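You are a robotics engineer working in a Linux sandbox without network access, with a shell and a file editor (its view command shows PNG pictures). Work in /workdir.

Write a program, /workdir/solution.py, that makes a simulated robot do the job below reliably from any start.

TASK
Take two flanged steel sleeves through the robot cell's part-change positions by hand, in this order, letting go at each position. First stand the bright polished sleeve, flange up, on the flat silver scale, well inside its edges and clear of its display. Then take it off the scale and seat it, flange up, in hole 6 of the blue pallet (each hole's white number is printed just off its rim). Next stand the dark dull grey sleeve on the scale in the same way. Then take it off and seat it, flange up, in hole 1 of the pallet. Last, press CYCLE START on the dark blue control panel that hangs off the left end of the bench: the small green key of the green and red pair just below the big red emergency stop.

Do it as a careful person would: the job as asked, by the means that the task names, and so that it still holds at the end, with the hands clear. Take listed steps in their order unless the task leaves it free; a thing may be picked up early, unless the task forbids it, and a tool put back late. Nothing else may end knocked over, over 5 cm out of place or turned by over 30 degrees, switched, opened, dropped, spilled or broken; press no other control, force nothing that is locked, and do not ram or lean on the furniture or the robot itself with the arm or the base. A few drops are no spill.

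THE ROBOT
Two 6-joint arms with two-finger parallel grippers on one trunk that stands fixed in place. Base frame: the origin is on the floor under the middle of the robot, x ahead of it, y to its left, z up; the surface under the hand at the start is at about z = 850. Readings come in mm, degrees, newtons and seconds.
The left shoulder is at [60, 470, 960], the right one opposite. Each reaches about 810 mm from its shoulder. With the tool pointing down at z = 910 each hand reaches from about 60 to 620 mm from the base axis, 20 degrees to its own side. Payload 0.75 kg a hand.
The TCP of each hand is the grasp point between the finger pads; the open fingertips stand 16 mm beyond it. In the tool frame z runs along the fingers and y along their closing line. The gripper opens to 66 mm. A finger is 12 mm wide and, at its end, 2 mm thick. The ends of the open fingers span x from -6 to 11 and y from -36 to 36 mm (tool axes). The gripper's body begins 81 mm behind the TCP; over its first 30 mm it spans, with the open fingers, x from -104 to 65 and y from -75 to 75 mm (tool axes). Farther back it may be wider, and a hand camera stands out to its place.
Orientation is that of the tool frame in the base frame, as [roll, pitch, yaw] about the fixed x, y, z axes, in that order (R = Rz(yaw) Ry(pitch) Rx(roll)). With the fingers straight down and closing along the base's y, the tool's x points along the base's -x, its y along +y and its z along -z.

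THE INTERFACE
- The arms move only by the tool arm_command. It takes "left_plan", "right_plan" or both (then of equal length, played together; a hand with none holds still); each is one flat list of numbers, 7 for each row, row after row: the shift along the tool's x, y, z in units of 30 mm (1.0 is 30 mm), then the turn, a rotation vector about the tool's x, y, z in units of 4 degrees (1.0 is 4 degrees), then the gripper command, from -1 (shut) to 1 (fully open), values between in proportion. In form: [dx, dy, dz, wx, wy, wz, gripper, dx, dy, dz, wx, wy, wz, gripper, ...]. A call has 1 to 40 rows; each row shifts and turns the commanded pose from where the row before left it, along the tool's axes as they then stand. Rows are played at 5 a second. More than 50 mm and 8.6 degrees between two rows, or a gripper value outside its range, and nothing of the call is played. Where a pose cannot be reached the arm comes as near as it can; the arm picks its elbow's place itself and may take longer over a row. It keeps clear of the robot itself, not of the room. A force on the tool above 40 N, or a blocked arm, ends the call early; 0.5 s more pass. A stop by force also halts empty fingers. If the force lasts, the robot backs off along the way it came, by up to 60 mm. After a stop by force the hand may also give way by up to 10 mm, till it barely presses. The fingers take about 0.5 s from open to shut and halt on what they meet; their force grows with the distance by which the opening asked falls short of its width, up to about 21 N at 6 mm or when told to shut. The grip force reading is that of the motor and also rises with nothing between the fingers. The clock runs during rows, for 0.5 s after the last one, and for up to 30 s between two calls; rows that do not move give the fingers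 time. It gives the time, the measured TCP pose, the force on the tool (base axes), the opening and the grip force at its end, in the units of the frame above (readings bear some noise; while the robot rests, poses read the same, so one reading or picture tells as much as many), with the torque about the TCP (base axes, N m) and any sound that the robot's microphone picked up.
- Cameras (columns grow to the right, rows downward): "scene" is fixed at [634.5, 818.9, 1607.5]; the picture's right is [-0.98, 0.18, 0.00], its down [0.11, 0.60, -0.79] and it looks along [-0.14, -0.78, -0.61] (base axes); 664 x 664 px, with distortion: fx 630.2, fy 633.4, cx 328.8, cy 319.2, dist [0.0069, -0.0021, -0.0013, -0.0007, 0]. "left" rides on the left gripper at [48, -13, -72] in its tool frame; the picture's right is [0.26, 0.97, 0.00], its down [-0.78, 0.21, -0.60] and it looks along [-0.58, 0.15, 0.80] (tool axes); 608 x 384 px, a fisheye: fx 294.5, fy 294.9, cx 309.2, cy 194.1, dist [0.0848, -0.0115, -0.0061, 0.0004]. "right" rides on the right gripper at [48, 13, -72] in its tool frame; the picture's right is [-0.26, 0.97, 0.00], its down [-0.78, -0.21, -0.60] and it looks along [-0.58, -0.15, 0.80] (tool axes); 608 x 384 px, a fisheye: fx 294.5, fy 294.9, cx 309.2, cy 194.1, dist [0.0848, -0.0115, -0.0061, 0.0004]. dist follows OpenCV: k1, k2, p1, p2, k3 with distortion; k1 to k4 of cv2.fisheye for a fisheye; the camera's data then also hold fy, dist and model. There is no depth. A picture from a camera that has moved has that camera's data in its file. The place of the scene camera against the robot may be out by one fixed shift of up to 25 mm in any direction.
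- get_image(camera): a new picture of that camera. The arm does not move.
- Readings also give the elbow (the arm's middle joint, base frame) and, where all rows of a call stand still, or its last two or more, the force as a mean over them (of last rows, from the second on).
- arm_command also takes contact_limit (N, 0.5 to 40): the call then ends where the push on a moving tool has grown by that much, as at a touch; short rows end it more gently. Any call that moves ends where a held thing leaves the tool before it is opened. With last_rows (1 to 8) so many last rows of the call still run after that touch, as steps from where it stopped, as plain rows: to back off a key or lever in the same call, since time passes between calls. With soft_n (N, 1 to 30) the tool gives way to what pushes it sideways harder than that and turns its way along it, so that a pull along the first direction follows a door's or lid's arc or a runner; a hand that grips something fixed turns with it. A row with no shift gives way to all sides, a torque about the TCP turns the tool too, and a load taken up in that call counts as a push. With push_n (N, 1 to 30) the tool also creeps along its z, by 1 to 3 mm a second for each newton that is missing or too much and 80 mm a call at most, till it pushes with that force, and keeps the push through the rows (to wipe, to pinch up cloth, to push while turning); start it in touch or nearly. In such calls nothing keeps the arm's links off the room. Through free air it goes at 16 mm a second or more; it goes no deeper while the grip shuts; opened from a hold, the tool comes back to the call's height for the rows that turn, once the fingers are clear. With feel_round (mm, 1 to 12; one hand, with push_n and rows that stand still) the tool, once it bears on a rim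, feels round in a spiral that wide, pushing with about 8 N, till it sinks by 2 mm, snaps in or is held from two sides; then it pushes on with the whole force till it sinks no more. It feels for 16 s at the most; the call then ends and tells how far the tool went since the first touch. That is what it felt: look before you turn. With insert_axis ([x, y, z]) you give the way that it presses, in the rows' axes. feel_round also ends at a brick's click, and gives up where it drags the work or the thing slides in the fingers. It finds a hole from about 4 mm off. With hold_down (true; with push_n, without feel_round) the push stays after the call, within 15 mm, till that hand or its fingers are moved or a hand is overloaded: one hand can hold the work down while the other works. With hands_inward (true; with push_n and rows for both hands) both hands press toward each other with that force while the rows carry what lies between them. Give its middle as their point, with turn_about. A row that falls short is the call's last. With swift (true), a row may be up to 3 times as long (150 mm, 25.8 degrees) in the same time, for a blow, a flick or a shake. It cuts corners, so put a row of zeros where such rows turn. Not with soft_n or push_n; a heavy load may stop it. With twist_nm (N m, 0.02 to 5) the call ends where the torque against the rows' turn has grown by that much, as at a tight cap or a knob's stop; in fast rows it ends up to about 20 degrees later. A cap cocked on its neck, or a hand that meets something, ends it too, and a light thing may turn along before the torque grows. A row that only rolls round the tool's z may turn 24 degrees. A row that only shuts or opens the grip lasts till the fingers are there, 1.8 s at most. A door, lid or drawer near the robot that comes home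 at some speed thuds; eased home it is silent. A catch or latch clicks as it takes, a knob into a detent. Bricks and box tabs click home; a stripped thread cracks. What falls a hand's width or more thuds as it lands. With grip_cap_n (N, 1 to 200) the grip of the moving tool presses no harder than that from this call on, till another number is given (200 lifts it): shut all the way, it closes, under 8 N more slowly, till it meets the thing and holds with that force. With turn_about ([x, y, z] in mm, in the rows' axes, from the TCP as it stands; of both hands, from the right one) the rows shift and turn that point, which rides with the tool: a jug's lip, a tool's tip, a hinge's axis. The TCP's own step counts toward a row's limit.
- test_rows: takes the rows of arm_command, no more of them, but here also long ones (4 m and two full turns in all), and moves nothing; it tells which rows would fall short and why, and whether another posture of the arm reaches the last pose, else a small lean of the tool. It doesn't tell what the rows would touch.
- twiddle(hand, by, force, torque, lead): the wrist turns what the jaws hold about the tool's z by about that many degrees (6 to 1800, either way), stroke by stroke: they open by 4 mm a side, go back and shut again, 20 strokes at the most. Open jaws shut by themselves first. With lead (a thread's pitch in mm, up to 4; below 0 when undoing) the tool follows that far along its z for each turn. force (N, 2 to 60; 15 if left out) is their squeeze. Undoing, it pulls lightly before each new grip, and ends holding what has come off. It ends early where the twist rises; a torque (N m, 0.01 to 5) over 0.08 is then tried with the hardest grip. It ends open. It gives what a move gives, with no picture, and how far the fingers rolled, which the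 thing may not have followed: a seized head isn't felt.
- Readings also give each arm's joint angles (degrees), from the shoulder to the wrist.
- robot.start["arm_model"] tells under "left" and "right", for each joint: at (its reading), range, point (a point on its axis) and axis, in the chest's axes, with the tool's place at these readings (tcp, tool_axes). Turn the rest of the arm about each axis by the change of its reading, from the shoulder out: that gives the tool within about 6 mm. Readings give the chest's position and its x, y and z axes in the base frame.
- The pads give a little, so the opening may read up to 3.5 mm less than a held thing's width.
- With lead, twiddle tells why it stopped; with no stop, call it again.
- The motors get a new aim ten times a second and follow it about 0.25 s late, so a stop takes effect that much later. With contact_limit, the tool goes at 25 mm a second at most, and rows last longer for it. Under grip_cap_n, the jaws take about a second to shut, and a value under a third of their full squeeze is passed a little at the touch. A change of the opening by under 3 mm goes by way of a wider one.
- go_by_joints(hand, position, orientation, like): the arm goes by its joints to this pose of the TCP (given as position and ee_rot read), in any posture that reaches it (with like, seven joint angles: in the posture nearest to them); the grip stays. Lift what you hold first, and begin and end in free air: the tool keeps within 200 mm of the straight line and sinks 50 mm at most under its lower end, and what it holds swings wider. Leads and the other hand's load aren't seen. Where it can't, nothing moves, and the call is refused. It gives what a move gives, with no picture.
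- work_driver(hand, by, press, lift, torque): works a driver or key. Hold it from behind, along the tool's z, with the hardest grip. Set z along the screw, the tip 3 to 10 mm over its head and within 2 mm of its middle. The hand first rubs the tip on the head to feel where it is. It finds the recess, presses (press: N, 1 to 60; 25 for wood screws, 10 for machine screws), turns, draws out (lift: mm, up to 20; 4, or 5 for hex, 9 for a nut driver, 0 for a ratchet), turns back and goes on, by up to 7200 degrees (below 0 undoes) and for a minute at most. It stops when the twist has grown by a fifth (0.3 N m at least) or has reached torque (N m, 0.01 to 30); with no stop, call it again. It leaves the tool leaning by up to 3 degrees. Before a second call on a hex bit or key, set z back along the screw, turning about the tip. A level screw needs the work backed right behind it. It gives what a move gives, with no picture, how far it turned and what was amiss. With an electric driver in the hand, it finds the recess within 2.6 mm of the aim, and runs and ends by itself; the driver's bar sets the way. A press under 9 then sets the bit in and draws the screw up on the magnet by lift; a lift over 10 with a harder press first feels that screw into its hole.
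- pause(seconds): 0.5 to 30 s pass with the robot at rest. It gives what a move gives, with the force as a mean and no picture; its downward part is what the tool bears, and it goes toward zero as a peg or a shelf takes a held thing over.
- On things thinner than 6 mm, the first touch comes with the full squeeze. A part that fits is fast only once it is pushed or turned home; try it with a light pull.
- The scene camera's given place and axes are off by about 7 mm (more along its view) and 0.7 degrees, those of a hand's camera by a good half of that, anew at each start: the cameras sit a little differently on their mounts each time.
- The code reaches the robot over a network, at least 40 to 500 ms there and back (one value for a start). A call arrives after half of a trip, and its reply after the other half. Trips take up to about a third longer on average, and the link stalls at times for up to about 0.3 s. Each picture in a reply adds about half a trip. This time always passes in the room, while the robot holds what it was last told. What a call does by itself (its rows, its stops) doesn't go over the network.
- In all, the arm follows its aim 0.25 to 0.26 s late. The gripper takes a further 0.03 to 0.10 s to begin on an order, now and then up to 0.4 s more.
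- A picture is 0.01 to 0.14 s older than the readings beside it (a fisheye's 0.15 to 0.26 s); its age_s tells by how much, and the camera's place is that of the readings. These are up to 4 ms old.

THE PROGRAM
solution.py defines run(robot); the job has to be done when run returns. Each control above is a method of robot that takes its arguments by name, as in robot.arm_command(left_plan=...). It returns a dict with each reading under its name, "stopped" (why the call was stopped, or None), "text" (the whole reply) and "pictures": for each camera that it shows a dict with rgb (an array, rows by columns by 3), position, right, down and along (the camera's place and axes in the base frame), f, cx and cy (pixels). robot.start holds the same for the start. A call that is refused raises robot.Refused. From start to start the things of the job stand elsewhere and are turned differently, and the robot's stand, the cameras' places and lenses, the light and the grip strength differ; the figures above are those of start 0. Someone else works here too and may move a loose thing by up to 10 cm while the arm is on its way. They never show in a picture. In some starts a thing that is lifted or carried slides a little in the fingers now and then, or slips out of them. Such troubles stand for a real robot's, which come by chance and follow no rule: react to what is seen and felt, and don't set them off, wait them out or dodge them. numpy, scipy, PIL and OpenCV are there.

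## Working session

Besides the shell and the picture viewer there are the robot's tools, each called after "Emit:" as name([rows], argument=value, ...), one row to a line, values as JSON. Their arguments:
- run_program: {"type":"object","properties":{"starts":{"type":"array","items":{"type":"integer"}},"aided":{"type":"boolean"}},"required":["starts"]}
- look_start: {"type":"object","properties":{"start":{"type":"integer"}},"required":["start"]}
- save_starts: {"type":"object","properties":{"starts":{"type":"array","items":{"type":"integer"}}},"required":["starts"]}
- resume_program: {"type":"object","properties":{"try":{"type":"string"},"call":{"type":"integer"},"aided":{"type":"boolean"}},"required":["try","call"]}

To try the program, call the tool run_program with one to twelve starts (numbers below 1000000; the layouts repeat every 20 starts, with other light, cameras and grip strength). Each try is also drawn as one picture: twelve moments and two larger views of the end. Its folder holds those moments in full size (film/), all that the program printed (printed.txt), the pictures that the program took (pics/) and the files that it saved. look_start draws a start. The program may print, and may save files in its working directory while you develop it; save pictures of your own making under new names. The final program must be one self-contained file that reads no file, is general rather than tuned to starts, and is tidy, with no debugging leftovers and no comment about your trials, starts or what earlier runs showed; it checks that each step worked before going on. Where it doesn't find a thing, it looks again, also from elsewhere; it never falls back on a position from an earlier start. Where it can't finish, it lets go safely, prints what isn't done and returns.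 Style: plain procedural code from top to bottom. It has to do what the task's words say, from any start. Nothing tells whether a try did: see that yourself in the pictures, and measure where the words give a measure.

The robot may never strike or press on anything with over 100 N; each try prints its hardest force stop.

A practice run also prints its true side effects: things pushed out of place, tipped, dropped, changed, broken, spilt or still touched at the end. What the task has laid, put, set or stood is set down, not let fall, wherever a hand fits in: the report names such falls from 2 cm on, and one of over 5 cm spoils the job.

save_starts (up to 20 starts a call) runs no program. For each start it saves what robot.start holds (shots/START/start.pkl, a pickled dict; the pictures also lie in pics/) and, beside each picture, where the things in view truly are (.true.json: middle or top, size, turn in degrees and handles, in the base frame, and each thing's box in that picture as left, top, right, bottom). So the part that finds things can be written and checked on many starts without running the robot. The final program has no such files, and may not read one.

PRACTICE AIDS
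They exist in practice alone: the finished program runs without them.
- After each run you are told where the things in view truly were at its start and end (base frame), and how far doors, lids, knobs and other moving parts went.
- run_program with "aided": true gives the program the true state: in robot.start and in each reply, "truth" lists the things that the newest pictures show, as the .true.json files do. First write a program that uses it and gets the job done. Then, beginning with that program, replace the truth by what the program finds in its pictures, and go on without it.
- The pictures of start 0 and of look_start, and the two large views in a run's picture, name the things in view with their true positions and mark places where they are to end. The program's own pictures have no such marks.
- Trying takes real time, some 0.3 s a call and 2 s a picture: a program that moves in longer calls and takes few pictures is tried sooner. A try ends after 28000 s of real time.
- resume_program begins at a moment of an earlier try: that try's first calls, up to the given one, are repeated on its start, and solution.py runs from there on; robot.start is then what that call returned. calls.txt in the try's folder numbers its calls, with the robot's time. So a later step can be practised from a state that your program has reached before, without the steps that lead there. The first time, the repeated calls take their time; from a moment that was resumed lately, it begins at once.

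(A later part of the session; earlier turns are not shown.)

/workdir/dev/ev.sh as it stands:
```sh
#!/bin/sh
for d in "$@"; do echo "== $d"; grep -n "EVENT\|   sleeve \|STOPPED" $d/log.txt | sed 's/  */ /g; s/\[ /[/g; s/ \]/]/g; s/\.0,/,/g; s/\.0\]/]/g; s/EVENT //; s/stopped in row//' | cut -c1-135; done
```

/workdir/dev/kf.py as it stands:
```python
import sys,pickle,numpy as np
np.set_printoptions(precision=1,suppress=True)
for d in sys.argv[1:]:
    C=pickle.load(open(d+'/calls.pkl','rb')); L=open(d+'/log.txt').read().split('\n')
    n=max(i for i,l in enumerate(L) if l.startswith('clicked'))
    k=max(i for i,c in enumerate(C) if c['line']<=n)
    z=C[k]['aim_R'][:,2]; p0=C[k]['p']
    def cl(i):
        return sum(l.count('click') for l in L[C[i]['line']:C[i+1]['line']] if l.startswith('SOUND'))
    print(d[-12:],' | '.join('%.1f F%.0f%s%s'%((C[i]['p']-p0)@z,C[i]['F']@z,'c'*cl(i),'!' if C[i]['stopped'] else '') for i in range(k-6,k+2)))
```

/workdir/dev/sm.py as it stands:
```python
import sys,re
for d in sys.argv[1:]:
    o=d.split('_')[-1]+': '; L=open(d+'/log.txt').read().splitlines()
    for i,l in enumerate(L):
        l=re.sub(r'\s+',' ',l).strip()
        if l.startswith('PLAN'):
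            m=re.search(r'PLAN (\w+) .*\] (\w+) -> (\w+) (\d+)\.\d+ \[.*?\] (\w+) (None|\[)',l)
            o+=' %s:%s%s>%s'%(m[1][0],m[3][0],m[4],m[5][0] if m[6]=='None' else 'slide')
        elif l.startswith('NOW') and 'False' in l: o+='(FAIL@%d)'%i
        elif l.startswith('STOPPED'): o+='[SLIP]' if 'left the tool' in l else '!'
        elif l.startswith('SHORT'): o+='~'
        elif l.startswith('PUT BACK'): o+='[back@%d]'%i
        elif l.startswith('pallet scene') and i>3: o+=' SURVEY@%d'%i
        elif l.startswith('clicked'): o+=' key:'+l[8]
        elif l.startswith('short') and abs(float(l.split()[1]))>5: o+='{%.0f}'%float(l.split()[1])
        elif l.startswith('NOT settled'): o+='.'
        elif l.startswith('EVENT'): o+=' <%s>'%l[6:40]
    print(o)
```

Emit:
run_program(starts=[126,127,128,129,130,131,132,134])

```text
start 126: the program ran to its end; ended at 667 s after 396 calls; force stops 1, the hardest at 40 N; side effects: none; picture: runs/025_start126/film.png
truly, at the start (base frame, mm): polished sleeve middle [504.0, 175.0, 881.0], turned -140.0 degrees; bench scale pan top [418.0, -133.0, 868.0], turned -90.0 degrees; pallet nest 6 top [350.0, 19.0, 858.0], turned -90.0 degrees; dull sleeve middle [640.0, 67.0, 881.0], turned -180.0 degrees; pallet nest 1 top [430.0, 175.0, 858.0], turned -90.0 degrees; cycle start key middle [830.0, 374.0, 1118.0], slid to -0.0 (shut 0.0, open 2.0); path clear button middle [590.0, -488.0, 916.0], slid to -0.0 (shut 0.0, open 4.0); path selector middle [605.0, -435.0, 919.0], turned to 40.0 degrees (shut 0.0, open 120.0); fixture key middle [537.0, -240.0, 941.0], turned -90.0 degrees; parts pallet middle [390.0, 97.0, 865.0], turned -90.0 degrees; touch pad five middle [585.0, -340.0, 911.0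], slid to -0.0 (shut 0.0, open 5.0); bench scale tare button middle [314.0, -188.0, 869.0], slid to -0.0 (shut 0.0, open 2.0); plain spare fixture key middle [521.0, -240.0, 909.0], turned to 0.0 degrees (shut 0.0, open 80.0)
truly, at the end (base frame, mm): polished sleeve middle [351.0, 20.0, 889.0], turned -167.0 degrees; bench scale pan top [418.0, -133.0, 868.0], turned -90.0 degrees; pallet nest 6 top [350.0, 19.0, 858.0], turned -90.0 degrees; dull sleeve middle [431.0, 174.0, 889.0], turned 165.0 degrees; cycle start key middle [830.0, 374.0, 1118.0], slid to -0.0 (shut 0.0, open 2.0); path clear button middle [590.0, -488.0, 916.0], slid to -0.0 (shut 0.0, open 4.0); path selector middle [605.0, -435.0, 919.0], turned to 40.0 degrees (shut 0.0, open 120.0); fixture key middle [537.0, -240.0, 941.0], turned -90.0 degrees; touch pad five middle [585.0, -340.0, 911.0], slid to -0.0 (shut 0.0, open 5.0); plain spare fixture key middle [521.0, -240.0, 909.0], turned to 0.0 degrees (shut 0.0, open 80.0); bench scale tare button middle [314.0, -188.0, 869.0], slid to -0.0 (shut 0.0, open 2.0)
truly, parts that move: cycle start key slides from 0 (shut) to 2 (open) mm: -0 at the start, -0 to 1.6 on the way, -0 at the end; path clear button slides from 0 (shut) to 4 (open) mm: -0 at the start, -0 to -0 on the way, -0 at the end; path selector turns from 0 (shut) to 120 (open) degrees: 40 at the start, 40 to 40 on the way, 40 at the end; touch pad five slides from 0 (shut) to 5 (open) mm: -0 at the start, -0 to -0 on the way, -0 at the end; bench scale tare button slides from 0 (shut) to 2 (open) mm: -0 at the start, -0 to -0 on the way, -0 at the end; plain spare fixture key turns from 0 (shut) to 80 (open) degrees: 0 at the start, 0 to 0 on the way, 0 at the end; touch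 pad one slides from 0 (shut) to 5 (open) mm: -0 at the start, -0 to -0 on the way, -0 at the end; touch pad three slides from 0 (shut) to 5 (open) mm: -0 at the start, -0 to -0 on the way, -0 at the end

start 127: the program ran to its end; ended at 587 s after 374 calls; force stops 2, the hardest at 40 N; side effects: none; picture: runs/025_start127/film.png
truly, at the start (base frame, mm): polished sleeve middle [510.0, 114.0, 881.0], turned -44.0 degrees; bench scale pan top [418.0, -209.0, 868.0], turned -90.0 degrees; pallet nest 6 top [350.0, -57.0, 858.0], turned -90.0 degrees; dull sleeve middle [606.0, 79.0, 881.0], turned -146.0 degrees; pallet nest 1 top [430.0, 99.0, 858.0], turned -90.0 degrees; cycle start key middle [830.0, 324.0, 1118.0], slid to -0.0 (shut 0.0, open 2.0); bench scale tare button middle [314.0, -264.0, 869.0], slid to -0.0 (shut 0.0, open 2.0); fixture key middle [537.0, -290.0, 941.0], turned -90.0 degrees; plain spare fixture key middle [521.0, -290.0, 909.0], turned to 0.0 degrees (shut 0.0, open 80.0); path clear button middle [590.0, -538.0, 916.0], slid to -0.0 (shut 0.0, open 4.0); touch pad five middle [585.0, -390.0, 911.0], slid to -0.0 (shut 0.0, open 5.0); path selector middle [605.0, -485.0, 919.0], turned to 40.0 degrees (shut 0.0, open 120.0); bench scale middle [400.0, -209.0, 859.0], turned -90.0 degrees; touch pad three middle [635.0, -290.0, 961.0], slid to -0.0 (shut 0.0, open 5.0); touch pad six middle [705.0, -410.0, 991.0], slid to -0.0 (shut 0.0, open 5.0)
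truly, at the end (base frame, mm): polished sleeve middle [349.0, -57.0, 889.0], turned -57.0 degrees; bench scale pan top [418.0, -209.0, 868.0], turned -90.0 degrees; pallet nest 6 top [350.0, -57.0, 858.0], turned -90.0 degrees; dull sleeve middle [431.0, 98.0, 889.0], turned -154.0 degrees; pallet nest 1 top [430.0, 99.0, 858.0], turned -90.0 degrees; cycle start key middle [830.0, 324.0, 1118.0], slid to -0.0 (shut 0.0, open 2.0); bench scale tare button middle [314.0, -264.0, 869.0], slid to -0.0 (shut 0.0, open 2.0); fixture key middle [537.0, -290.0, 941.0], turned -90.0 degrees; plain spare fixture key middle [521.0, -290.0, 909.0], turned to 0.0 degrees (shut 0.0, open 80.0); path clear button middle [590.0, -538.0, 916.0], slid to -0.0 (shut 0.0, open 4.0); touch pad five middle [585.0, -390.0, 911.0], slid to -0.0 (shut 0.0, open 5.0); path selector middle [605.0, -485.0, 919.0], turned to 40.0 degrees (shut 0.0, open 120.0); bench scale middle [400.0, -209.0, 859.0], turned -90.0 degrees; touch pad three middle [635.0, -290.0, 961.0], slid to -0.0 (shut 0.0, open 5.0); touch pad six middle [705.0, -410.0, 991.0], slid to -0.0 (shut 0.0, open 5.0)
truly, parts that move: cycle start key slides from 0 (shut) to 2 (open) mm: -0 at the start, -0 to 1.6 on the way, -0 at the end; bench scale tare button slides from 0 (shut) to 2 (open) mm: -0 at the start, -0 to -0 on the way, -0 at the end; plain spare fixture key turns from 0 (shut) to 80 (open) degrees: 0 at the start, 0 to 0 on the way, 0 at the end; path clear button slides from 0 (shut) to 4 (open) mm: -0 at the start, -0 to -0 on the way, -0 at the end; touch pad five slides from 0 (shut) to 5 (open) mm: -0 at the start, -0 to -0 on the way, -0 at the end; path selector turns from 0 (shut) to 120 (open) degrees: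 40 at the start, 40 to 40 on the way, 40 at the end; touch pad three slides from 0 (shut) to 5 (open) mm: -0 at the start, -0 to -0 on the way, -0 at the end; touch pad six slides from 0 (shut) to 5 (open) mm: -0 at the start, -0 to -0 on the way, -0 at the end

start 128: the program ran to its end; ended at 1023 s after 587 calls; force stops 1, the hardest at 44 N; side effects: none; picture: runs/025_start128/film.png
truly, at the start (base frame, mm): polished sleeve middle [428.0, 177.0, 881.0], turned 76.0 degrees; bench scale pan top [418.0, -254.0, 868.0], turned -90.0 degrees; pallet nest 6 top [350.0, -102.0, 858.0], turned -90.0 degrees; dull sleeve middle [618.0, -24.0, 881.0], turned 148.0 degrees; pallet nest 1 top [430.0, 54.0, 858.0], turned -90.0 degrees; cycle start key middle [830.0, 374.0, 1118.0], slid to -0.0 (shut 0.0, open 2.0); bench scale tare button middle [314.0, -309.0, 869.0], slid to -0.0 (shut 0.0, open 2.0); path clear button middle [590.0, -488.0, 916.0], slid to -0.0 (shut 0.0, open 4.0); bench scale middle [400.0, -254.0, 859.0], turned -90.0 degrees; path selector middle [605.0, -435.0, 919.0], turned to 40.0 degrees (shut 0.0, open 120.0); fixture key middle [537.0, -240.0, 941.0], turned -90.0 degrees; touch pad five middle [585.0, -340.0, 911.0], slid to -0.0 (shut 0.0, open 5.0); plain spare fixture key middle [521.0, -240.0, 909.0], turned to 0.0 degrees (shut 0.0, open 80.0)
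truly, at the end (base frame, mm): polished sleeve middle [350.0, -101.0, 889.0], turned 125.0 degrees; bench scale pan top [418.0, -254.0, 868.0], turned -90.0 degrees; pallet nest 6 top [351.0, -100.0, 858.0], turned -91.0 degrees; dull sleeve middle [436.0, 55.0, 889.0], turned 139.0 degrees; pallet nest 1 top [434.0, 55.0, 858.0], turned -91.0 degrees; cycle start key middle [830.0, 374.0, 1118.0], slid to -0.0 (shut 0.0, open 2.0); bench scale tare button middle [314.0, -309.0, 869.0], slid to -0.0 (shut 0.0, open 2.0); path clear button middle [590.0, -488.0, 916.0], slid to -0.0 (shut 0.0, open 4.0); bench scale middle [400.0, -254.0, 859.0], turned -90.0 degrees; path selector middle [605.0, -435.0, 919.0], turned to 40.0 degrees (shut 0.0, open 120.0); fixture key middle [537.0, -240.0, 941.0], turned -90.0 degrees; touch pad five middle [585.0, -340.0, 911.0], slid to -0.0 (shut 0.0, open 5.0); plain spare fixture key middle [521.0, -240.0, 909.0], turned to 0.0 degrees (shut 0.0, open 80.0); touch pad six middle [705.0, -360.0, 991.0], slid to -0.0 (shut 0.0, open 5.0); touch pad three middle [635.0, -240.0, 961.0], slid to -0.0 (shut 0.0, open 5.0)
truly, parts that move: cycle start key slides from 0 (shut) to 2 (open) mm: -0 at the start, -0 to 1.6 on the way, -0 at the end; bench scale tare button slides from 0 (shut) to 2 (open) mm: -0 at the start, -0 to -0 on the way, -0 at the end; path clear button slides from 0 (shut) to 4 (open) mm: -0 at the start, -0 to -0 on the way, -0 at the end; path selector turns from 0 (shut) to 120 (open) degrees: 40 at the start, 40 to 40 on the way, 40 at the end; touch pad five slides from 0 (shut) to 5 (open) mm: -0 at the start, -0 to -0 on the way, -0 at the end; plain spare fixture key turns from 0 (shut) to 80 (open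) degrees: 0 at the start, 0 to 0 on the way, 0 at the end; touch pad one slides from 0 (shut) to 5 (open) mm: -0 at the start, -0 to -0 on the way, -0 at the end; touch pad three slides from 0 (shut) to 5 (open) mm: -0 at the start, -0 to -0 on the way, -0 at the end

start 129: the program ran to its end; ended at 539 s after 354 calls; force stops 0; side effects: none; picture: runs/025_start129/film.png
truly, at the start (base frame, mm): polished sleeve middle [380.0, 174.0, 889.0], turned -90.0 degrees; bench scale pan top [368.0, -134.0, 868.0], turned -90.0 degrees; pallet nest 6 top [300.0, 18.0, 858.0], turned -90.0 degrees; dull sleeve middle [489.0, 110.0, 881.0], turned 146.0 degrees; cycle start key middle [780.0, 374.0, 1118.0], slid to -0.0 (shut 0.0, open 2.0); path clear button middle [540.0, -488.0, 916.0], slid to -0.0 (shut 0.0, open 4.0); path selector middle [555.0, -435.0, 919.0], turned to 40.0 degrees (shut 0.0, open 120.0); fixture key middle [487.0, -240.0, 941.0], turned -90.0 degrees; touch pad five middle [535.0, -340.0, 911.0], slid to -0.0 (shut 0.0, open 5.0); fixture key ring middle [471.0, -240.0, 930.0], turned to 0.0 degrees (shut 0.0, open 360.0); fixture key switch middle [501.0, -240.0, 941.0], turned to -0.0 degrees (shut 0.0, open 90.0); plain spare fixture key middle [471.0, -240.0, 909.0], turned to 0.0 degrees (shut 0.0, open 80.0); bench scale tare button middle [264.0, -189.0, 869.0], slid to -0.0 (shut 0.0, open 2.0); touch pad six middle [655.0, -360.0, 991.0], slid to -0.0 (shut 0.0, open 5.0); parts pallet middle [340.0, 96.0, 865.0], turned -90.0 degrees; touch pad three middle [585.0, -240.0, 961.0], slid to -0.0 (shut 0.0, open 5.0)
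truly, at the end (base frame, mm): polished sleeve middle [299.0, 20.0, 889.0], turned -105.0 degrees; bench scale pan top [368.0, -134.0, 868.0], turned -90.0 degrees; pallet nest 6 top [300.0, 18.0, 858.0], turned -90.0 degrees; dull sleeve middle [380.0, 172.0, 889.0], turned 138.0 degrees; cycle start key middle [780.0, 374.0, 1118.0], slid to -0.0 (shut 0.0, open 2.0); path clear button middle [540.0, -488.0, 916.0], slid to -0.0 (shut 0.0, open 4.0); path selector middle [555.0, -435.0, 919.0], turned to 40.0 degrees (shut 0.0, open 120.0); fixture key middle [487.0, -240.0, 941.0], turned -90.0 degrees; touch pad five middle [535.0, -340.0, 911.0], slid to -0.0 (shut 0.0, open 5.0); fixture key switch middle [501.0, -240.0, 941.0], turned to -0.0 degrees (shut 0.0, open 90.0); plain spare fixture key middle [471.0, -240.0, 909.0], turned to 0.0 degrees (shut 0.0, open 80.0); bench scale tare button middle [264.0, -189.0, 869.0], slid to -0.0 (shut 0.0, open 2.0); touch pad six middle [655.0, -360.0, 991.0], slid to -0.0 (shut 0.0, open 5.0); touch pad three middle [585.0, -240.0, 961.0], slid to -0.0 (shut 0.0, open 5.0)
truly, parts that move: cycle start key slides from 0 (shut) to 2 (open) mm: -0 at the start, -0 to 1.6 on the way, -0 at the end; path clear button slides from 0 (shut) to 4 (open) mm: -0 at the start, -0 to -0 on the way, -0 at the end; path selector turns from 0 (shut) to 120 (open) degrees: 40 at the start, 40 to 40 on the way, 40 at the end; touch pad five slides from 0 (shut) to 5 (open) mm: -0 at the start, -0 to -0 on the way, -0 at the end; fixture key ring turns from 0 (shut) to 360 (open) degrees: 0 at the start, 0 to 0 on the way, 0 at the end; fixture key switch turns from 0 (shut) to 90 (open) degrees: -0 at the start, -0 to -0 on the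 way, -0 at the end; plain spare fixture key turns from 0 (shut) to 80 (open) degrees: 0 at the start, 0 to 0 on the way, 0 at the end; bench scale tare button slides from 0 (shut) to 2 (open) mm: -0 at the start, -0 to -0 on the way, -0 at the end

start 130: the program ran to its end; ended at 820 s after 456 calls; force stops 0; side effects: none; picture: runs/025_start130/film.png
truly, at the start (base frame, mm): polished sleeve middle [459.0, 156.0, 881.0], turned 42.0 degrees; bench scale pan top [356.0, -190.0, 868.0], turned -90.0 degrees; pallet nest 6 top [288.0, -38.0, 858.0], turned -90.0 degrees; dull sleeve middle [517.0, -32.0, 881.0], turned -154.0 degrees; pallet nest 1 top [368.0, 118.0, 858.0], turned -90.0 degrees; cycle start key middle [830.0, 374.0, 1118.0], slid to -0.0 (shut 0.0, open 2.0); bench scale tare button middle [252.0, -245.0, 869.0], slid to -0.0 (shut 0.0, open 2.0); path clear button middle [590.0, -488.0, 916.0], slid to -0.0 (shut 0.0, open 4.0); path selector middle [605.0, -435.0, 919.0], turned to 40.0 degrees (shut 0.0, open 120.0); fixture key middle [537.0, -240.0, 941.0], turned -90.0 degrees; fixture key ring middle [521.0, -240.0, 930.0], turned to 0.0 degrees (shut 0.0, open 360.0); touch pad five middle [585.0, -340.0, 911.0], slid to -0.0 (shut 0.0, open 5.0); fixture key switch middle [551.0, -240.0, 941.0], turned to -0.0 degrees (shut 0.0, open 90.0); plain spare fixture key middle [521.0, -240.0, 909.0], turned to 0.0 degrees (shut 0.0, open 80.0); bench scale middle [338.0, -190.0, 859.0], turned -90.0 degrees
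truly, at the end (base frame, mm): polished sleeve middle [288.0, -38.0, 889.0], turned 15.0 degrees; bench scale pan top [356.0, -190.0, 868.0], turned -90.0 degrees; pallet nest 6 top [288.0, -38.0, 858.0], turned -90.0 degrees; dull sleeve middle [369.0, 118.0, 889.0], turned -156.0 degrees; pallet nest 1 top [368.0, 118.0, 858.0], turned -90.0 degrees; cycle start key middle [830.0, 374.0, 1118.0], slid to -0.0 (shut 0.0, open 2.0); bench scale tare button middle [252.0, -245.0, 869.0], slid to -0.0 (shut 0.0, open 2.0); path clear button middle [590.0, -488.0, 916.0], slid to -0.0 (shut 0.0, open 4.0); path selector middle [605.0, -435.0, 919.0], turned to 40.0 degrees (shut 0.0, open 120.0); fixture key middle [537.0, -240.0, 941.0], turned -90.0 degrees; fixture key ring middle [521.0, -240.0, 930.0], turned to 0.0 degrees (shut 0.0, open 360.0); touch pad five middle [585.0, -340.0, 911.0], slid to -0.0 (shut 0.0, open 5.0); fixture key switch middle [551.0, -240.0, 941.0], turned to -0.0 degrees (shut 0.0, open 90.0); plain spare fixture key middle [521.0, -240.0, 909.0], turned to 0.0 degrees (shut 0.0, open 80.0); bench scale middle [338.0, -190.0, 859.0], turned -90.0 degrees
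truly, parts that move: cycle start key slides from 0 (shut) to 2 (open) mm: -0 at the start, -0 to 1.6 on the way, -0 at the end; bench scale tare button slides from 0 (shut) to 2 (open) mm: -0 at the start, -0 to -0 on the way, -0 at the end; path clear button slides from 0 (shut) to 4 (open) mm: -0 at the start, -0 to -0 on the way, -0 at the end; path selector turns from 0 (shut) to 120 (open) degrees: 40 at the start, 40 to 40 on the way, 40 at the end; fixture key ring turns from 0 (shut) to 360 (open) degrees: 0 at the start, 0 to 0 on the way, 0 at the end; touch pad five slides from 0 (shut) to 5 (open) mm: -0 at the start, -0 to -0 on the way, -0 at the end; fixture key switch turns from 0 (shut) to 90 (open) degrees: -0 at the start, -0 to -0 on the way, -0 at the end; plain spare fixture key turns from 0 (shut) to 80 (open) degrees: 0 at the start, 0 to 0 on the way, 0 at the end

start 131: the program ran to its end; ended at 612 s after 391 calls; force stops 1, the hardest at 40 N; side effects: none; picture: runs/025_start131/film.png
truly, at the start (base frame, mm): polished sleeve middle [498.0, 125.0, 881.0], turned -80.0 degrees; bench scale pan top [418.0, -175.0, 868.0], turned -90.0 degrees; pallet nest 6 top [350.0, -23.0, 858.0], turned -90.0 degrees; dull sleeve middle [633.0, 108.0, 881.0], turned 80.0 degrees; pallet nest 1 top [430.0, 133.0, 858.0], turned -90.0 degrees; cycle start key middle [830.0, 324.0, 1118.0], slid to -0.0 (shut 0.0, open 2.0); fixture key middle [537.0, -290.0, 941.0], turned -90.0 degrees; bench scale tare button middle [314.0, -230.0, 869.0], slid to -0.0 (shut 0.0, open 2.0); plain spare fixture key middle [521.0, -290.0, 909.0], turned to 0.0 degrees (shut 0.0, open 80.0); path clear button middle [590.0, -538.0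, 916.0], slid to -0.0 (shut 0.0, open 4.0); touch pad five middle [585.0, -390.0, 911.0], slid to -0.0 (shut 0.0, open 5.0); path selector middle [605.0, -485.0, 919.0], turned to 40.0 degrees (shut 0.0, open 120.0); touch pad three middle [635.0, -290.0, 961.0], slid to -0.0 (shut 0.0, open 5.0); bench scale middle [400.0, -175.0, 859.0], turned -90.0 degrees; touch pad six middle [705.0, -410.0, 991.0], slid to -0.0 (shut 0.0, open 5.0)
truly, at the end (base frame, mm): polished sleeve middle [350.0, -23.0, 889.0], turned -98.0 degrees; bench scale pan top [418.0, -175.0, 868.0], turned -90.0 degrees; pallet nest 6 top [350.0, -23.0, 858.0], turned -90.0 degrees; dull sleeve middle [429.0, 132.0, 889.0], turned 71.0 degrees; pallet nest 1 top [430.0, 133.0, 858.0], turned -90.0 degrees; cycle start key middle [830.0, 324.0, 1118.0], slid to -0.0 (shut 0.0, open 2.0); fixture key middle [537.0, -290.0, 941.0], turned -90.0 degrees; bench scale tare button middle [314.0, -230.0, 869.0], slid to -0.0 (shut 0.0, open 2.0); plain spare fixture key middle [521.0, -290.0, 909.0], turned to 0.0 degrees (shut 0.0, open 80.0); path clear button middle [590.0, -538.0, 916.0], slid to -0.0 (shut 0.0, open 4.0); touch pad five middle [585.0, -390.0, 911.0], slid to -0.0 (shut 0.0, open 5.0); path selector middle [605.0, -485.0, 919.0], turned to 40.0 degrees (shut 0.0, open 120.0); touch pad three middle [635.0, -290.0, 961.0], slid to -0.0 (shut 0.0, open 5.0); bench scale middle [400.0, -175.0, 859.0], turned -90.0 degrees; touch pad six middle [705.0, -410.0, 991.0], slid to -0.0 (shut 0.0, open 5.0)
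truly, parts that move: cycle start key slides from 0 (shut) to 2 (open) mm: -0 at the start, -0 to 1.6 on the way, -0 at the end; bench scale tare button slides from 0 (shut) to 2 (open) mm: -0 at the start, -0 to -0 on the way, -0 at the end; plain spare fixture key turns from 0 (shut) to 80 (open) degrees: 0 at the start, 0 to 0 on the way, 0 at the end; path clear button slides from 0 (shut) to 4 (open) mm: -0 at the start, -0 to -0 on the way, -0 at the end; touch pad five slides from 0 (shut) to 5 (open) mm: -0 at the start, -0 to -0 on the way, -0 at the end; path selector turns from 0 (shut) to 120 (open) degrees: 40 at the start, 40 to 40 on the way, 40 at the end; touch pad three slides from 0 (shut) to 5 (open) mm: -0 at the start, -0 to -0 on the way, -0 at the end; touch pad six slides from 0 (shut) to 5 (open) mm: -0 at the start, -0 to -0 on the way, -0 at the end

start 132: the program ran to its end; ended at 768 s after 391 calls; force stops 0; side effects: none; picture: runs/025_start132/film.png
truly, at the start (base frame, mm): polished sleeve middle [491.0, 180.0, 881.0], turned -90.0 degrees; bench scale pan top [368.0, -151.0, 868.0], turned -90.0 degrees; pallet nest 6 top [300.0, 1.0, 858.0], turned -90.0 degrees; dull sleeve middle [511.0, -51.0, 881.0], turned -80.0 degrees; pallet nest 1 top [380.0, 157.0, 858.0], turned -90.0 degrees; cycle start key middle [780.0, 374.0, 1118.0], slid to -0.0 (shut 0.0, open 2.0); path clear button middle [540.0, -488.0, 916.0], slid to -0.0 (shut 0.0, open 4.0); path selector middle [555.0, -435.0, 919.0], turned to 40.0 degrees (shut 0.0, open 120.0); fixture key middle [487.0, -240.0, 941.0], turned -90.0 degrees; touch pad five middle [535.0, -340.0, 911.0], slid to -0.0 (shut 0.0, open 5.0); fixture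 key switch middle [501.0, -240.0, 941.0], turned to -0.0 degrees (shut 0.0, open 90.0); plain spare fixture key middle [471.0, -240.0, 909.0], turned to 0.0 degrees (shut 0.0, open 80.0); bench scale tare button middle [264.0, -206.0, 869.0], slid to -0.0 (shut 0.0, open 2.0); touch pad six middle [655.0, -360.0, 991.0], slid to -0.0 (shut 0.0, open 5.0); touch pad three middle [585.0, -240.0, 961.0], slid to -0.0 (shut 0.0, open 5.0); bench scale middle [350.0, -151.0, 859.0], turned -90.0 degrees
truly, at the end (base frame, mm): polished sleeve middle [298.0, 3.0, 889.0], turned -103.0 degrees; bench scale pan top [368.0, -151.0, 868.0], turned -90.0 degrees; pallet nest 6 top [300.0, 1.0, 858.0], turned -90.0 degrees; dull sleeve middle [382.0, 156.0, 889.0], turned -76.0 degrees; cycle start key middle [780.0, 374.0, 1118.0], slid to -0.0 (shut 0.0, open 2.0); path clear button middle [540.0, -488.0, 916.0], slid to -0.0 (shut 0.0, open 4.0); path selector middle [555.0, -435.0, 919.0], turned to 40.0 degrees (shut 0.0, open 120.0); fixture key middle [487.0, -240.0, 941.0], turned -90.0 degrees; touch pad five middle [535.0, -340.0, 911.0], slid to -0.0 (shut 0.0, open 5.0); fixture key switch middle [501.0, -240.0, 941.0], turned to -0.0 degrees (shut 0.0, open 90.0); plain spare fixture key middle [471.0, -240.0, 909.0], turned to 0.0 degrees (shut 0.0, open 80.0); bench scale tare button middle [264.0, -206.0, 869.0], slid to -0.0 (shut 0.0, open 2.0); touch pad six middle [655.0, -360.0, 991.0], slid to -0.0 (shut 0.0, open 5.0); touch pad three middle [585.0, -240.0, 961.0], slid to -0.0 (shut 0.0, open 5.0); bench scale middle [350.0, -151.0, 859.0], turned -90.0 degrees
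truly, parts that move: cycle start key slides from 0 (shut) to 2 (open) mm: -0 at the start, -0 to 1.6 on the way, -0 at the end; path clear button slides from 0 (shut) to 4 (open) mm: -0 at the start, -0 to -0 on the way, -0 at the end; path selector turns from 0 (shut) to 120 (open) degrees: 40 at the start, 40 to 40 on the way, 40 at the end; touch pad five slides from 0 (shut) to 5 (open) mm: -0 at the start, -0 to -0 on the way, -0 at the end; fixture key switch turns from 0 (shut) to 90 (open) degrees: -0 at the start, -0 to -0 on the way, -0 at the end; plain spare fixture key turns from 0 (shut) to 80 (open) degrees: 0 at the start, 0 to 0 on the way, 0 at the end; bench scale tare button slides from 0 (shut) to 2 (open) mm: -0 at the start, -0 to -0 on the way, -0 at the end; touch pad six slides from 0 (shut) to 5 (open) mm: -0 at the start, -0 to -0 on the way, -0 at the end

start 134: the program ran to its end; ended at 511 s after 306 calls; force stops 0; side effects: none; picture: runs/025_start134/film.png
truly, at the start (base frame, mm): polished sleeve middle [380.0, 197.0, 889.0], turned -90.0 degrees; bench scale pan top [368.0, -111.0, 868.0], turned -90.0 degrees; pallet nest 6 top [300.0, 41.0, 858.0], turned -90.0 degrees; dull sleeve middle [561.0, 39.0, 881.0], turned 179.0 degrees; pallet nest 1 top [380.0, 197.0, 858.0], turned -90.0 degrees; cycle start key middle [780.0, 424.0, 1118.0], slid to -0.0 (shut 0.0, open 2.0); path clear button middle [540.0, -438.0, 916.0], slid to -0.0 (shut 0.0, open 4.0); path selector middle [555.0, -385.0, 919.0], turned to 40.0 degrees (shut 0.0, open 120.0); touch pad five middle [535.0, -290.0, 911.0], slid to -0.0 (shut 0.0, open 5.0); parts pallet middle [340.0, 119.0, 865.0], turned -90.0 degrees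; fixture key middle [487.0, -190.0, 941.0], turned -90.0 degrees; fixture key ring middle [471.0, -190.0, 930.0], turned to 0.0 degrees (shut 0.0, open 360.0); fixture key switch middle [501.0, -190.0, 941.0], turned to -0.0 degrees (shut 0.0, open 90.0); plain spare fixture key middle [471.0, -190.0, 909.0], turned to 0.0 degrees (shut 0.0, open 80.0); bench scale tare button middle [264.0, -166.0, 869.0], slid to -0.0 (shut 0.0, open 2.0); touch pad six middle [655.0, -310.0, 991.0], slid to -0.0 (shut 0.0, open 5.0)
truly, at the end (base frame, mm): polished sleeve middle [301.0, 44.0, 889.0], turned -100.0 degrees; bench scale pan top [368.0, -111.0, 868.0], turned -90.0 degrees; pallet nest 6 top [300.0, 41.0, 858.0], turned -90.0 degrees; dull sleeve middle [380.0, 196.0, 889.0], turned 177.0 degrees; pallet nest 1 top [380.0, 197.0, 858.0], turned -90.0 degrees; cycle start key middle [780.0, 424.0, 1118.0], slid to -0.0 (shut 0.0, open 2.0); path clear button middle [540.0, -438.0, 916.0], slid to -0.0 (shut 0.0, open 4.0); path selector middle [555.0, -385.0, 919.0], turned to 40.0 degrees (shut 0.0, open 120.0); touch pad five middle [535.0, -290.0, 911.0], slid to -0.0 (shut 0.0, open 5.0); fixture key middle [487.0, -190.0, 941.0], turned -90.0 degrees; fixture key switch middle [501.0, -190.0, 941.0], turned to -0.0 degrees (shut 0.0, open 90.0); plain spare fixture key middle [471.0, -190.0, 909.0], turned to 0.0 degrees (shut 0.0, open 80.0); bench scale tare button middle [264.0, -166.0, 869.0], slid to -0.0 (shut 0.0, open 2.0); touch pad six middle [655.0, -310.0, 991.0], slid to -0.0 (shut 0.0, open 5.0); touch pad three middle [585.0, -190.0, 961.0], slid to -0.0 (shut 0.0, open 5.0); control emergency stop middle [745.0, 421.0, 1192.0], slid to 0.0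 (shut 0.0, open 6.0)
truly, parts that move: cycle start key slides from 0 (shut) to 2 (open) mm: -0 at the start, -0 to 1.6 on the way, -0 at the end; path clear button slides from 0 (shut) to 4 (open) mm: -0 at the start, -0 to -0 on the way, -0 at the end; path selector turns from 0 (shut) to 120 (open) degrees: 40 at the start, 40 to 40 on the way, 40 at the end; touch pad five slides from 0 (shut) to 5 (open) mm: -0 at the start, -0 to -0 on the way, -0 at the end; fixture key ring turns from 0 (shut) to 360 (open) degrees: 0 at the start, 0 to 0 on the way, 0 at the end; fixture key switch turns from 0 (shut) to 90 (open) degrees: -0 at the start, -0 to -0 on the way, -0 at the end; plain spare fixture key turns from 0 (shut) to 80 (open) degrees: 0 at the start, 0 to 0 on the way, 0 at the end; bench scale tare button slides from 0 (shut) to 2 (open) mm: -0 at the start, -0 to -0 on the way, -0 at the end
```

```bash
cd /workdir; ls; ls runs | tail -5; python3 dev/sm.py runs/025_* | head -80; python3 dev/kf.py runs/025_*
```

```text
dev
pics
runs
shots
solution.py
start0
025_start129
025_start130
025_start131
025_start132
025_start134
start126:  p:l16>p p:r39>s SURVEY@60 p:l15>p p:r39>s p:r24>6 d:l59>p <slide [-72. 78. -0.] 103.00 True 6> d:l40>s d:r40>p d:l20>1! key:T
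start127:  p:l30>p p:r22>s p:r15>6 d:l45>p <slide [-78. 36. -0.] 82.16 True 57> d:l30>p d:r31>s d:r32>p d:l21>1.!! key:T
start128:  p:l22>p[SLIP](FAIL@37) SURVEY@38 <fallen ['left', 40, 0] 10.23 [376.>!. SURVEY@78 <fallen ['left', 44, 12] 57.29 [383>. <stood True> SURVEY@144 p:r29>s p:r15>6 d:l60>p <slide [-42. 120. -0.] 108.54 True > d:l40>p <slide [-42. 30. -0.] 51.35 True 67> d:l29>p d:r30>s{6} d:r28>p d:l22>1.. key:T
start129:  p:l15>p p:r30>s. p:r15>6.{17}. d:l40>s d:r36>p. d:l15>1 key:T
start130:  p:l16>p SURVEY@22 p:l27>p p:r15>s p:r15>6{16}{16} d:l47>p <slide [-54. 72. -0.] 89.54 True 78> d:l31>p d:r34>s. d:r33>p d:l15>1 key:T
start131:  p:l21>p p:r28>s p:r15>6. d:l47>p <slide [-84. 6. -0.] 72.96 True 27.> d:l34>p d:r34>s d:r35>p d:l29>1 key:F! key:T
start132:  p:l15>p SURVEY@22 p:l28>p p:r28>s p:r15>6 d:l51>p <slide [-36. 102. -0.] 99.74 True 2> d:l32>p d:r33>s.{-10} d:r34>p d:l16>1. key:T
start134:  p:l40>s p:r23>6. d:l40>s <slide [-48. 42. -0.] 61.41 True 44> d:l38>s d:l39>p d:l15>1 key:T
025_start126 -12.5 F-28 | -8.5 F-29 | -4.3 F-30 | -3.4 F-30 | -1.2 F-31c | -1.1 F-29 | 0.0 F11! | -24.0 F31cccc
025_start127 -11.4 F-22 | -8.0 F-36 | -3.8 F-35 | -2.3 F-37 | -0.2 F-7cc! | -0.2 F-7 | 0.0 F-8! | -24.3 F33ccc
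025_start128 -19.7 F-25 | -15.4 F-25 | -11.8 F-24 | -8.2 F-24 | -2.9 F-22 | -2.0 F-25 | 0.0 F-29c | -20.6 F28cccc
025_start129 -17.2 F-22 | -13.4 F-21 | -9.2 F-21 | -4.0 F-21 | -2.9 F-21 | -2.2 F-22 | 0.0 F-29c | -18.2 F23cccc
025_start130 -12.2 F-24 | -7.6 F-23 | -6.0 F-21 | -3.8 F-21 | -2.1 F-23 | -0.7 F-23c | 0.0 F-34 | -20.3 F28cccc
025_start131 -10.1 F-27 | -6.3 F-29 | -4.3 F-28 | -2.4 F-29 | -0.9 F-30c | -0.7 F-30 | 0.0 F4c! | -24.6 F28cccc
025_start132 -12.4 F-19 | -8.3 F-19 | -4.8 F-21 | -2.4 F-20 | -1.4 F-20 | -0.2 F-25c | 0.0 F-27 | -16.9 F23cccc
025_start134 -10.2 F-20 | -6.1 F-20 | -4.5 F-21 | -3.2 F-20 | -1.6 F-17 | -1.0 F-23c | 0.0 F-28 | -16.4 F22cccc
```

```bash
cd /workdir; wc -l dev/*.py solution.py; sh dev/ev.sh runs/025_start128
```

```text
    28 dev/dbg.py
    41 dev/exp1.py
    23 dev/exp2.py
    22 dev/exp3.py
    12 dev/exp4.py
    41 dev/exp5.py
    25 dev/exp6.py
    34 dev/exp7.py
    72 dev/fing.py
    74 dev/fing2.py
    12 dev/fk.py
    12 dev/fr.py
    30 dev/fr2.py
    26 dev/fr3.py
    36 dev/geo.py
   812 dev/job.py
   465 dev/job_old.py
    19 dev/jq.py
    10 dev/kf.py
    13 dev/kin.py
  1189 dev/last_solution.py
    11 dev/ld.py
    23 dev/lie.py
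    15 dev/lint.py
     9 dev/lw.py
     5 dev/mont.py
   233 dev/mot.py
   178 dev/mot_old.py
    11 dev/rv.py
    15 dev/sheet.py
    18 dev/sm.py
    13 dev/t1.py
     9 dev/t10.py
    43 dev/t11.py
    12 dev/t12.py
    24 dev/t13.py
    22 dev/t14.py
    19 dev/t15.py
    20 dev/t16.py
     9 dev/t17.py
    21 dev/t18.py
    18 dev/t19.py
    15 dev/t2.py
    23 dev/t20.py
    31 dev/t21.py
    29 dev/t22.py
    10 dev/t23.py
    25 dev/t24.py
    11 dev/t3.py
    11 dev/t4.py
    51 dev/t5.py
    11 dev/t6.py
    22 dev/t7.py
    13 dev/t8.py
    20 dev/t9.py
    12 dev/tr.py
   370 dev/vis.py
   121 dev/vis2.py
    74 dev/vis3.py
  1638 solution.py
  6211 total
== runs/025_start128
35:STOPPED  3 (left hand): the held thing left the tool; the commanded pose is now the [434. 170.3 957.1] [4.1 -3.7 1.4]
62: sleeve [370.6 124.4 878.6] [85.2 38.5 -107.4] sh 0.47 n 160 match 0.877
64: sleeve [379.4 115.2 876.] [85. 36.7 -109.7] sh 0.54 n 312 match 0.999
66: sleeve [376.1 113.3 879.3] [84.4 39.4 -114.1] sh 0.56 n 277 match 1.117
67:fallen ['left', 40, 0] 10.23 [376.1 113.3 879.3] -134.25 74.69
69: sleeve [379.9 112.2 875.8] [85.8 40.2 -113.1] sh 0.65 n 325 match 1.232
72: sleeve [376.7 113.2 875.8] [85.7 40.9 -114.3] sh 0.65 n 318 match 1.153
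75: sleeve [375.9 112.9 876.3] [85.4 41. -114.4] sh 0.69 n 317 match 1.221
76:STOPPED  4 (left hand): the force on the tool passed its limit at 44 N (the readings [377.5 108.4 891.4] [1.5 -3.7 1.4]
101: sleeve [379.2 115.1 878.5] [84. 36.8 -108.7] sh 0.60 n 287 match 1.098
103: sleeve [383. 110.1 872.2] [85.6 40.2 -105.1] sh 0.57 n 275 match 1.148
104:fallen ['left', 44, 12] 57.29 [383. 110.1 872.2] -129.60 78.25
106: sleeve [382.2 110.6 870.7] [86.7 38.7 -106.3] sh 0.56 n 324 match 1.067
109: sleeve [377.3 111.5 875.9] [84.9 36.9 -108.9] sh 0.68 n 314 match 1.192
112: sleeve [377.2 111.6 876.4] [84.8 36.5 -108.3] sh 0.64 n 320 match 1.175
144:stood True
246:slide [-42. 120. -0.] 108.54 True 46.09
267:slide [-42. 30. -0.] 51.35 True 67.09
```

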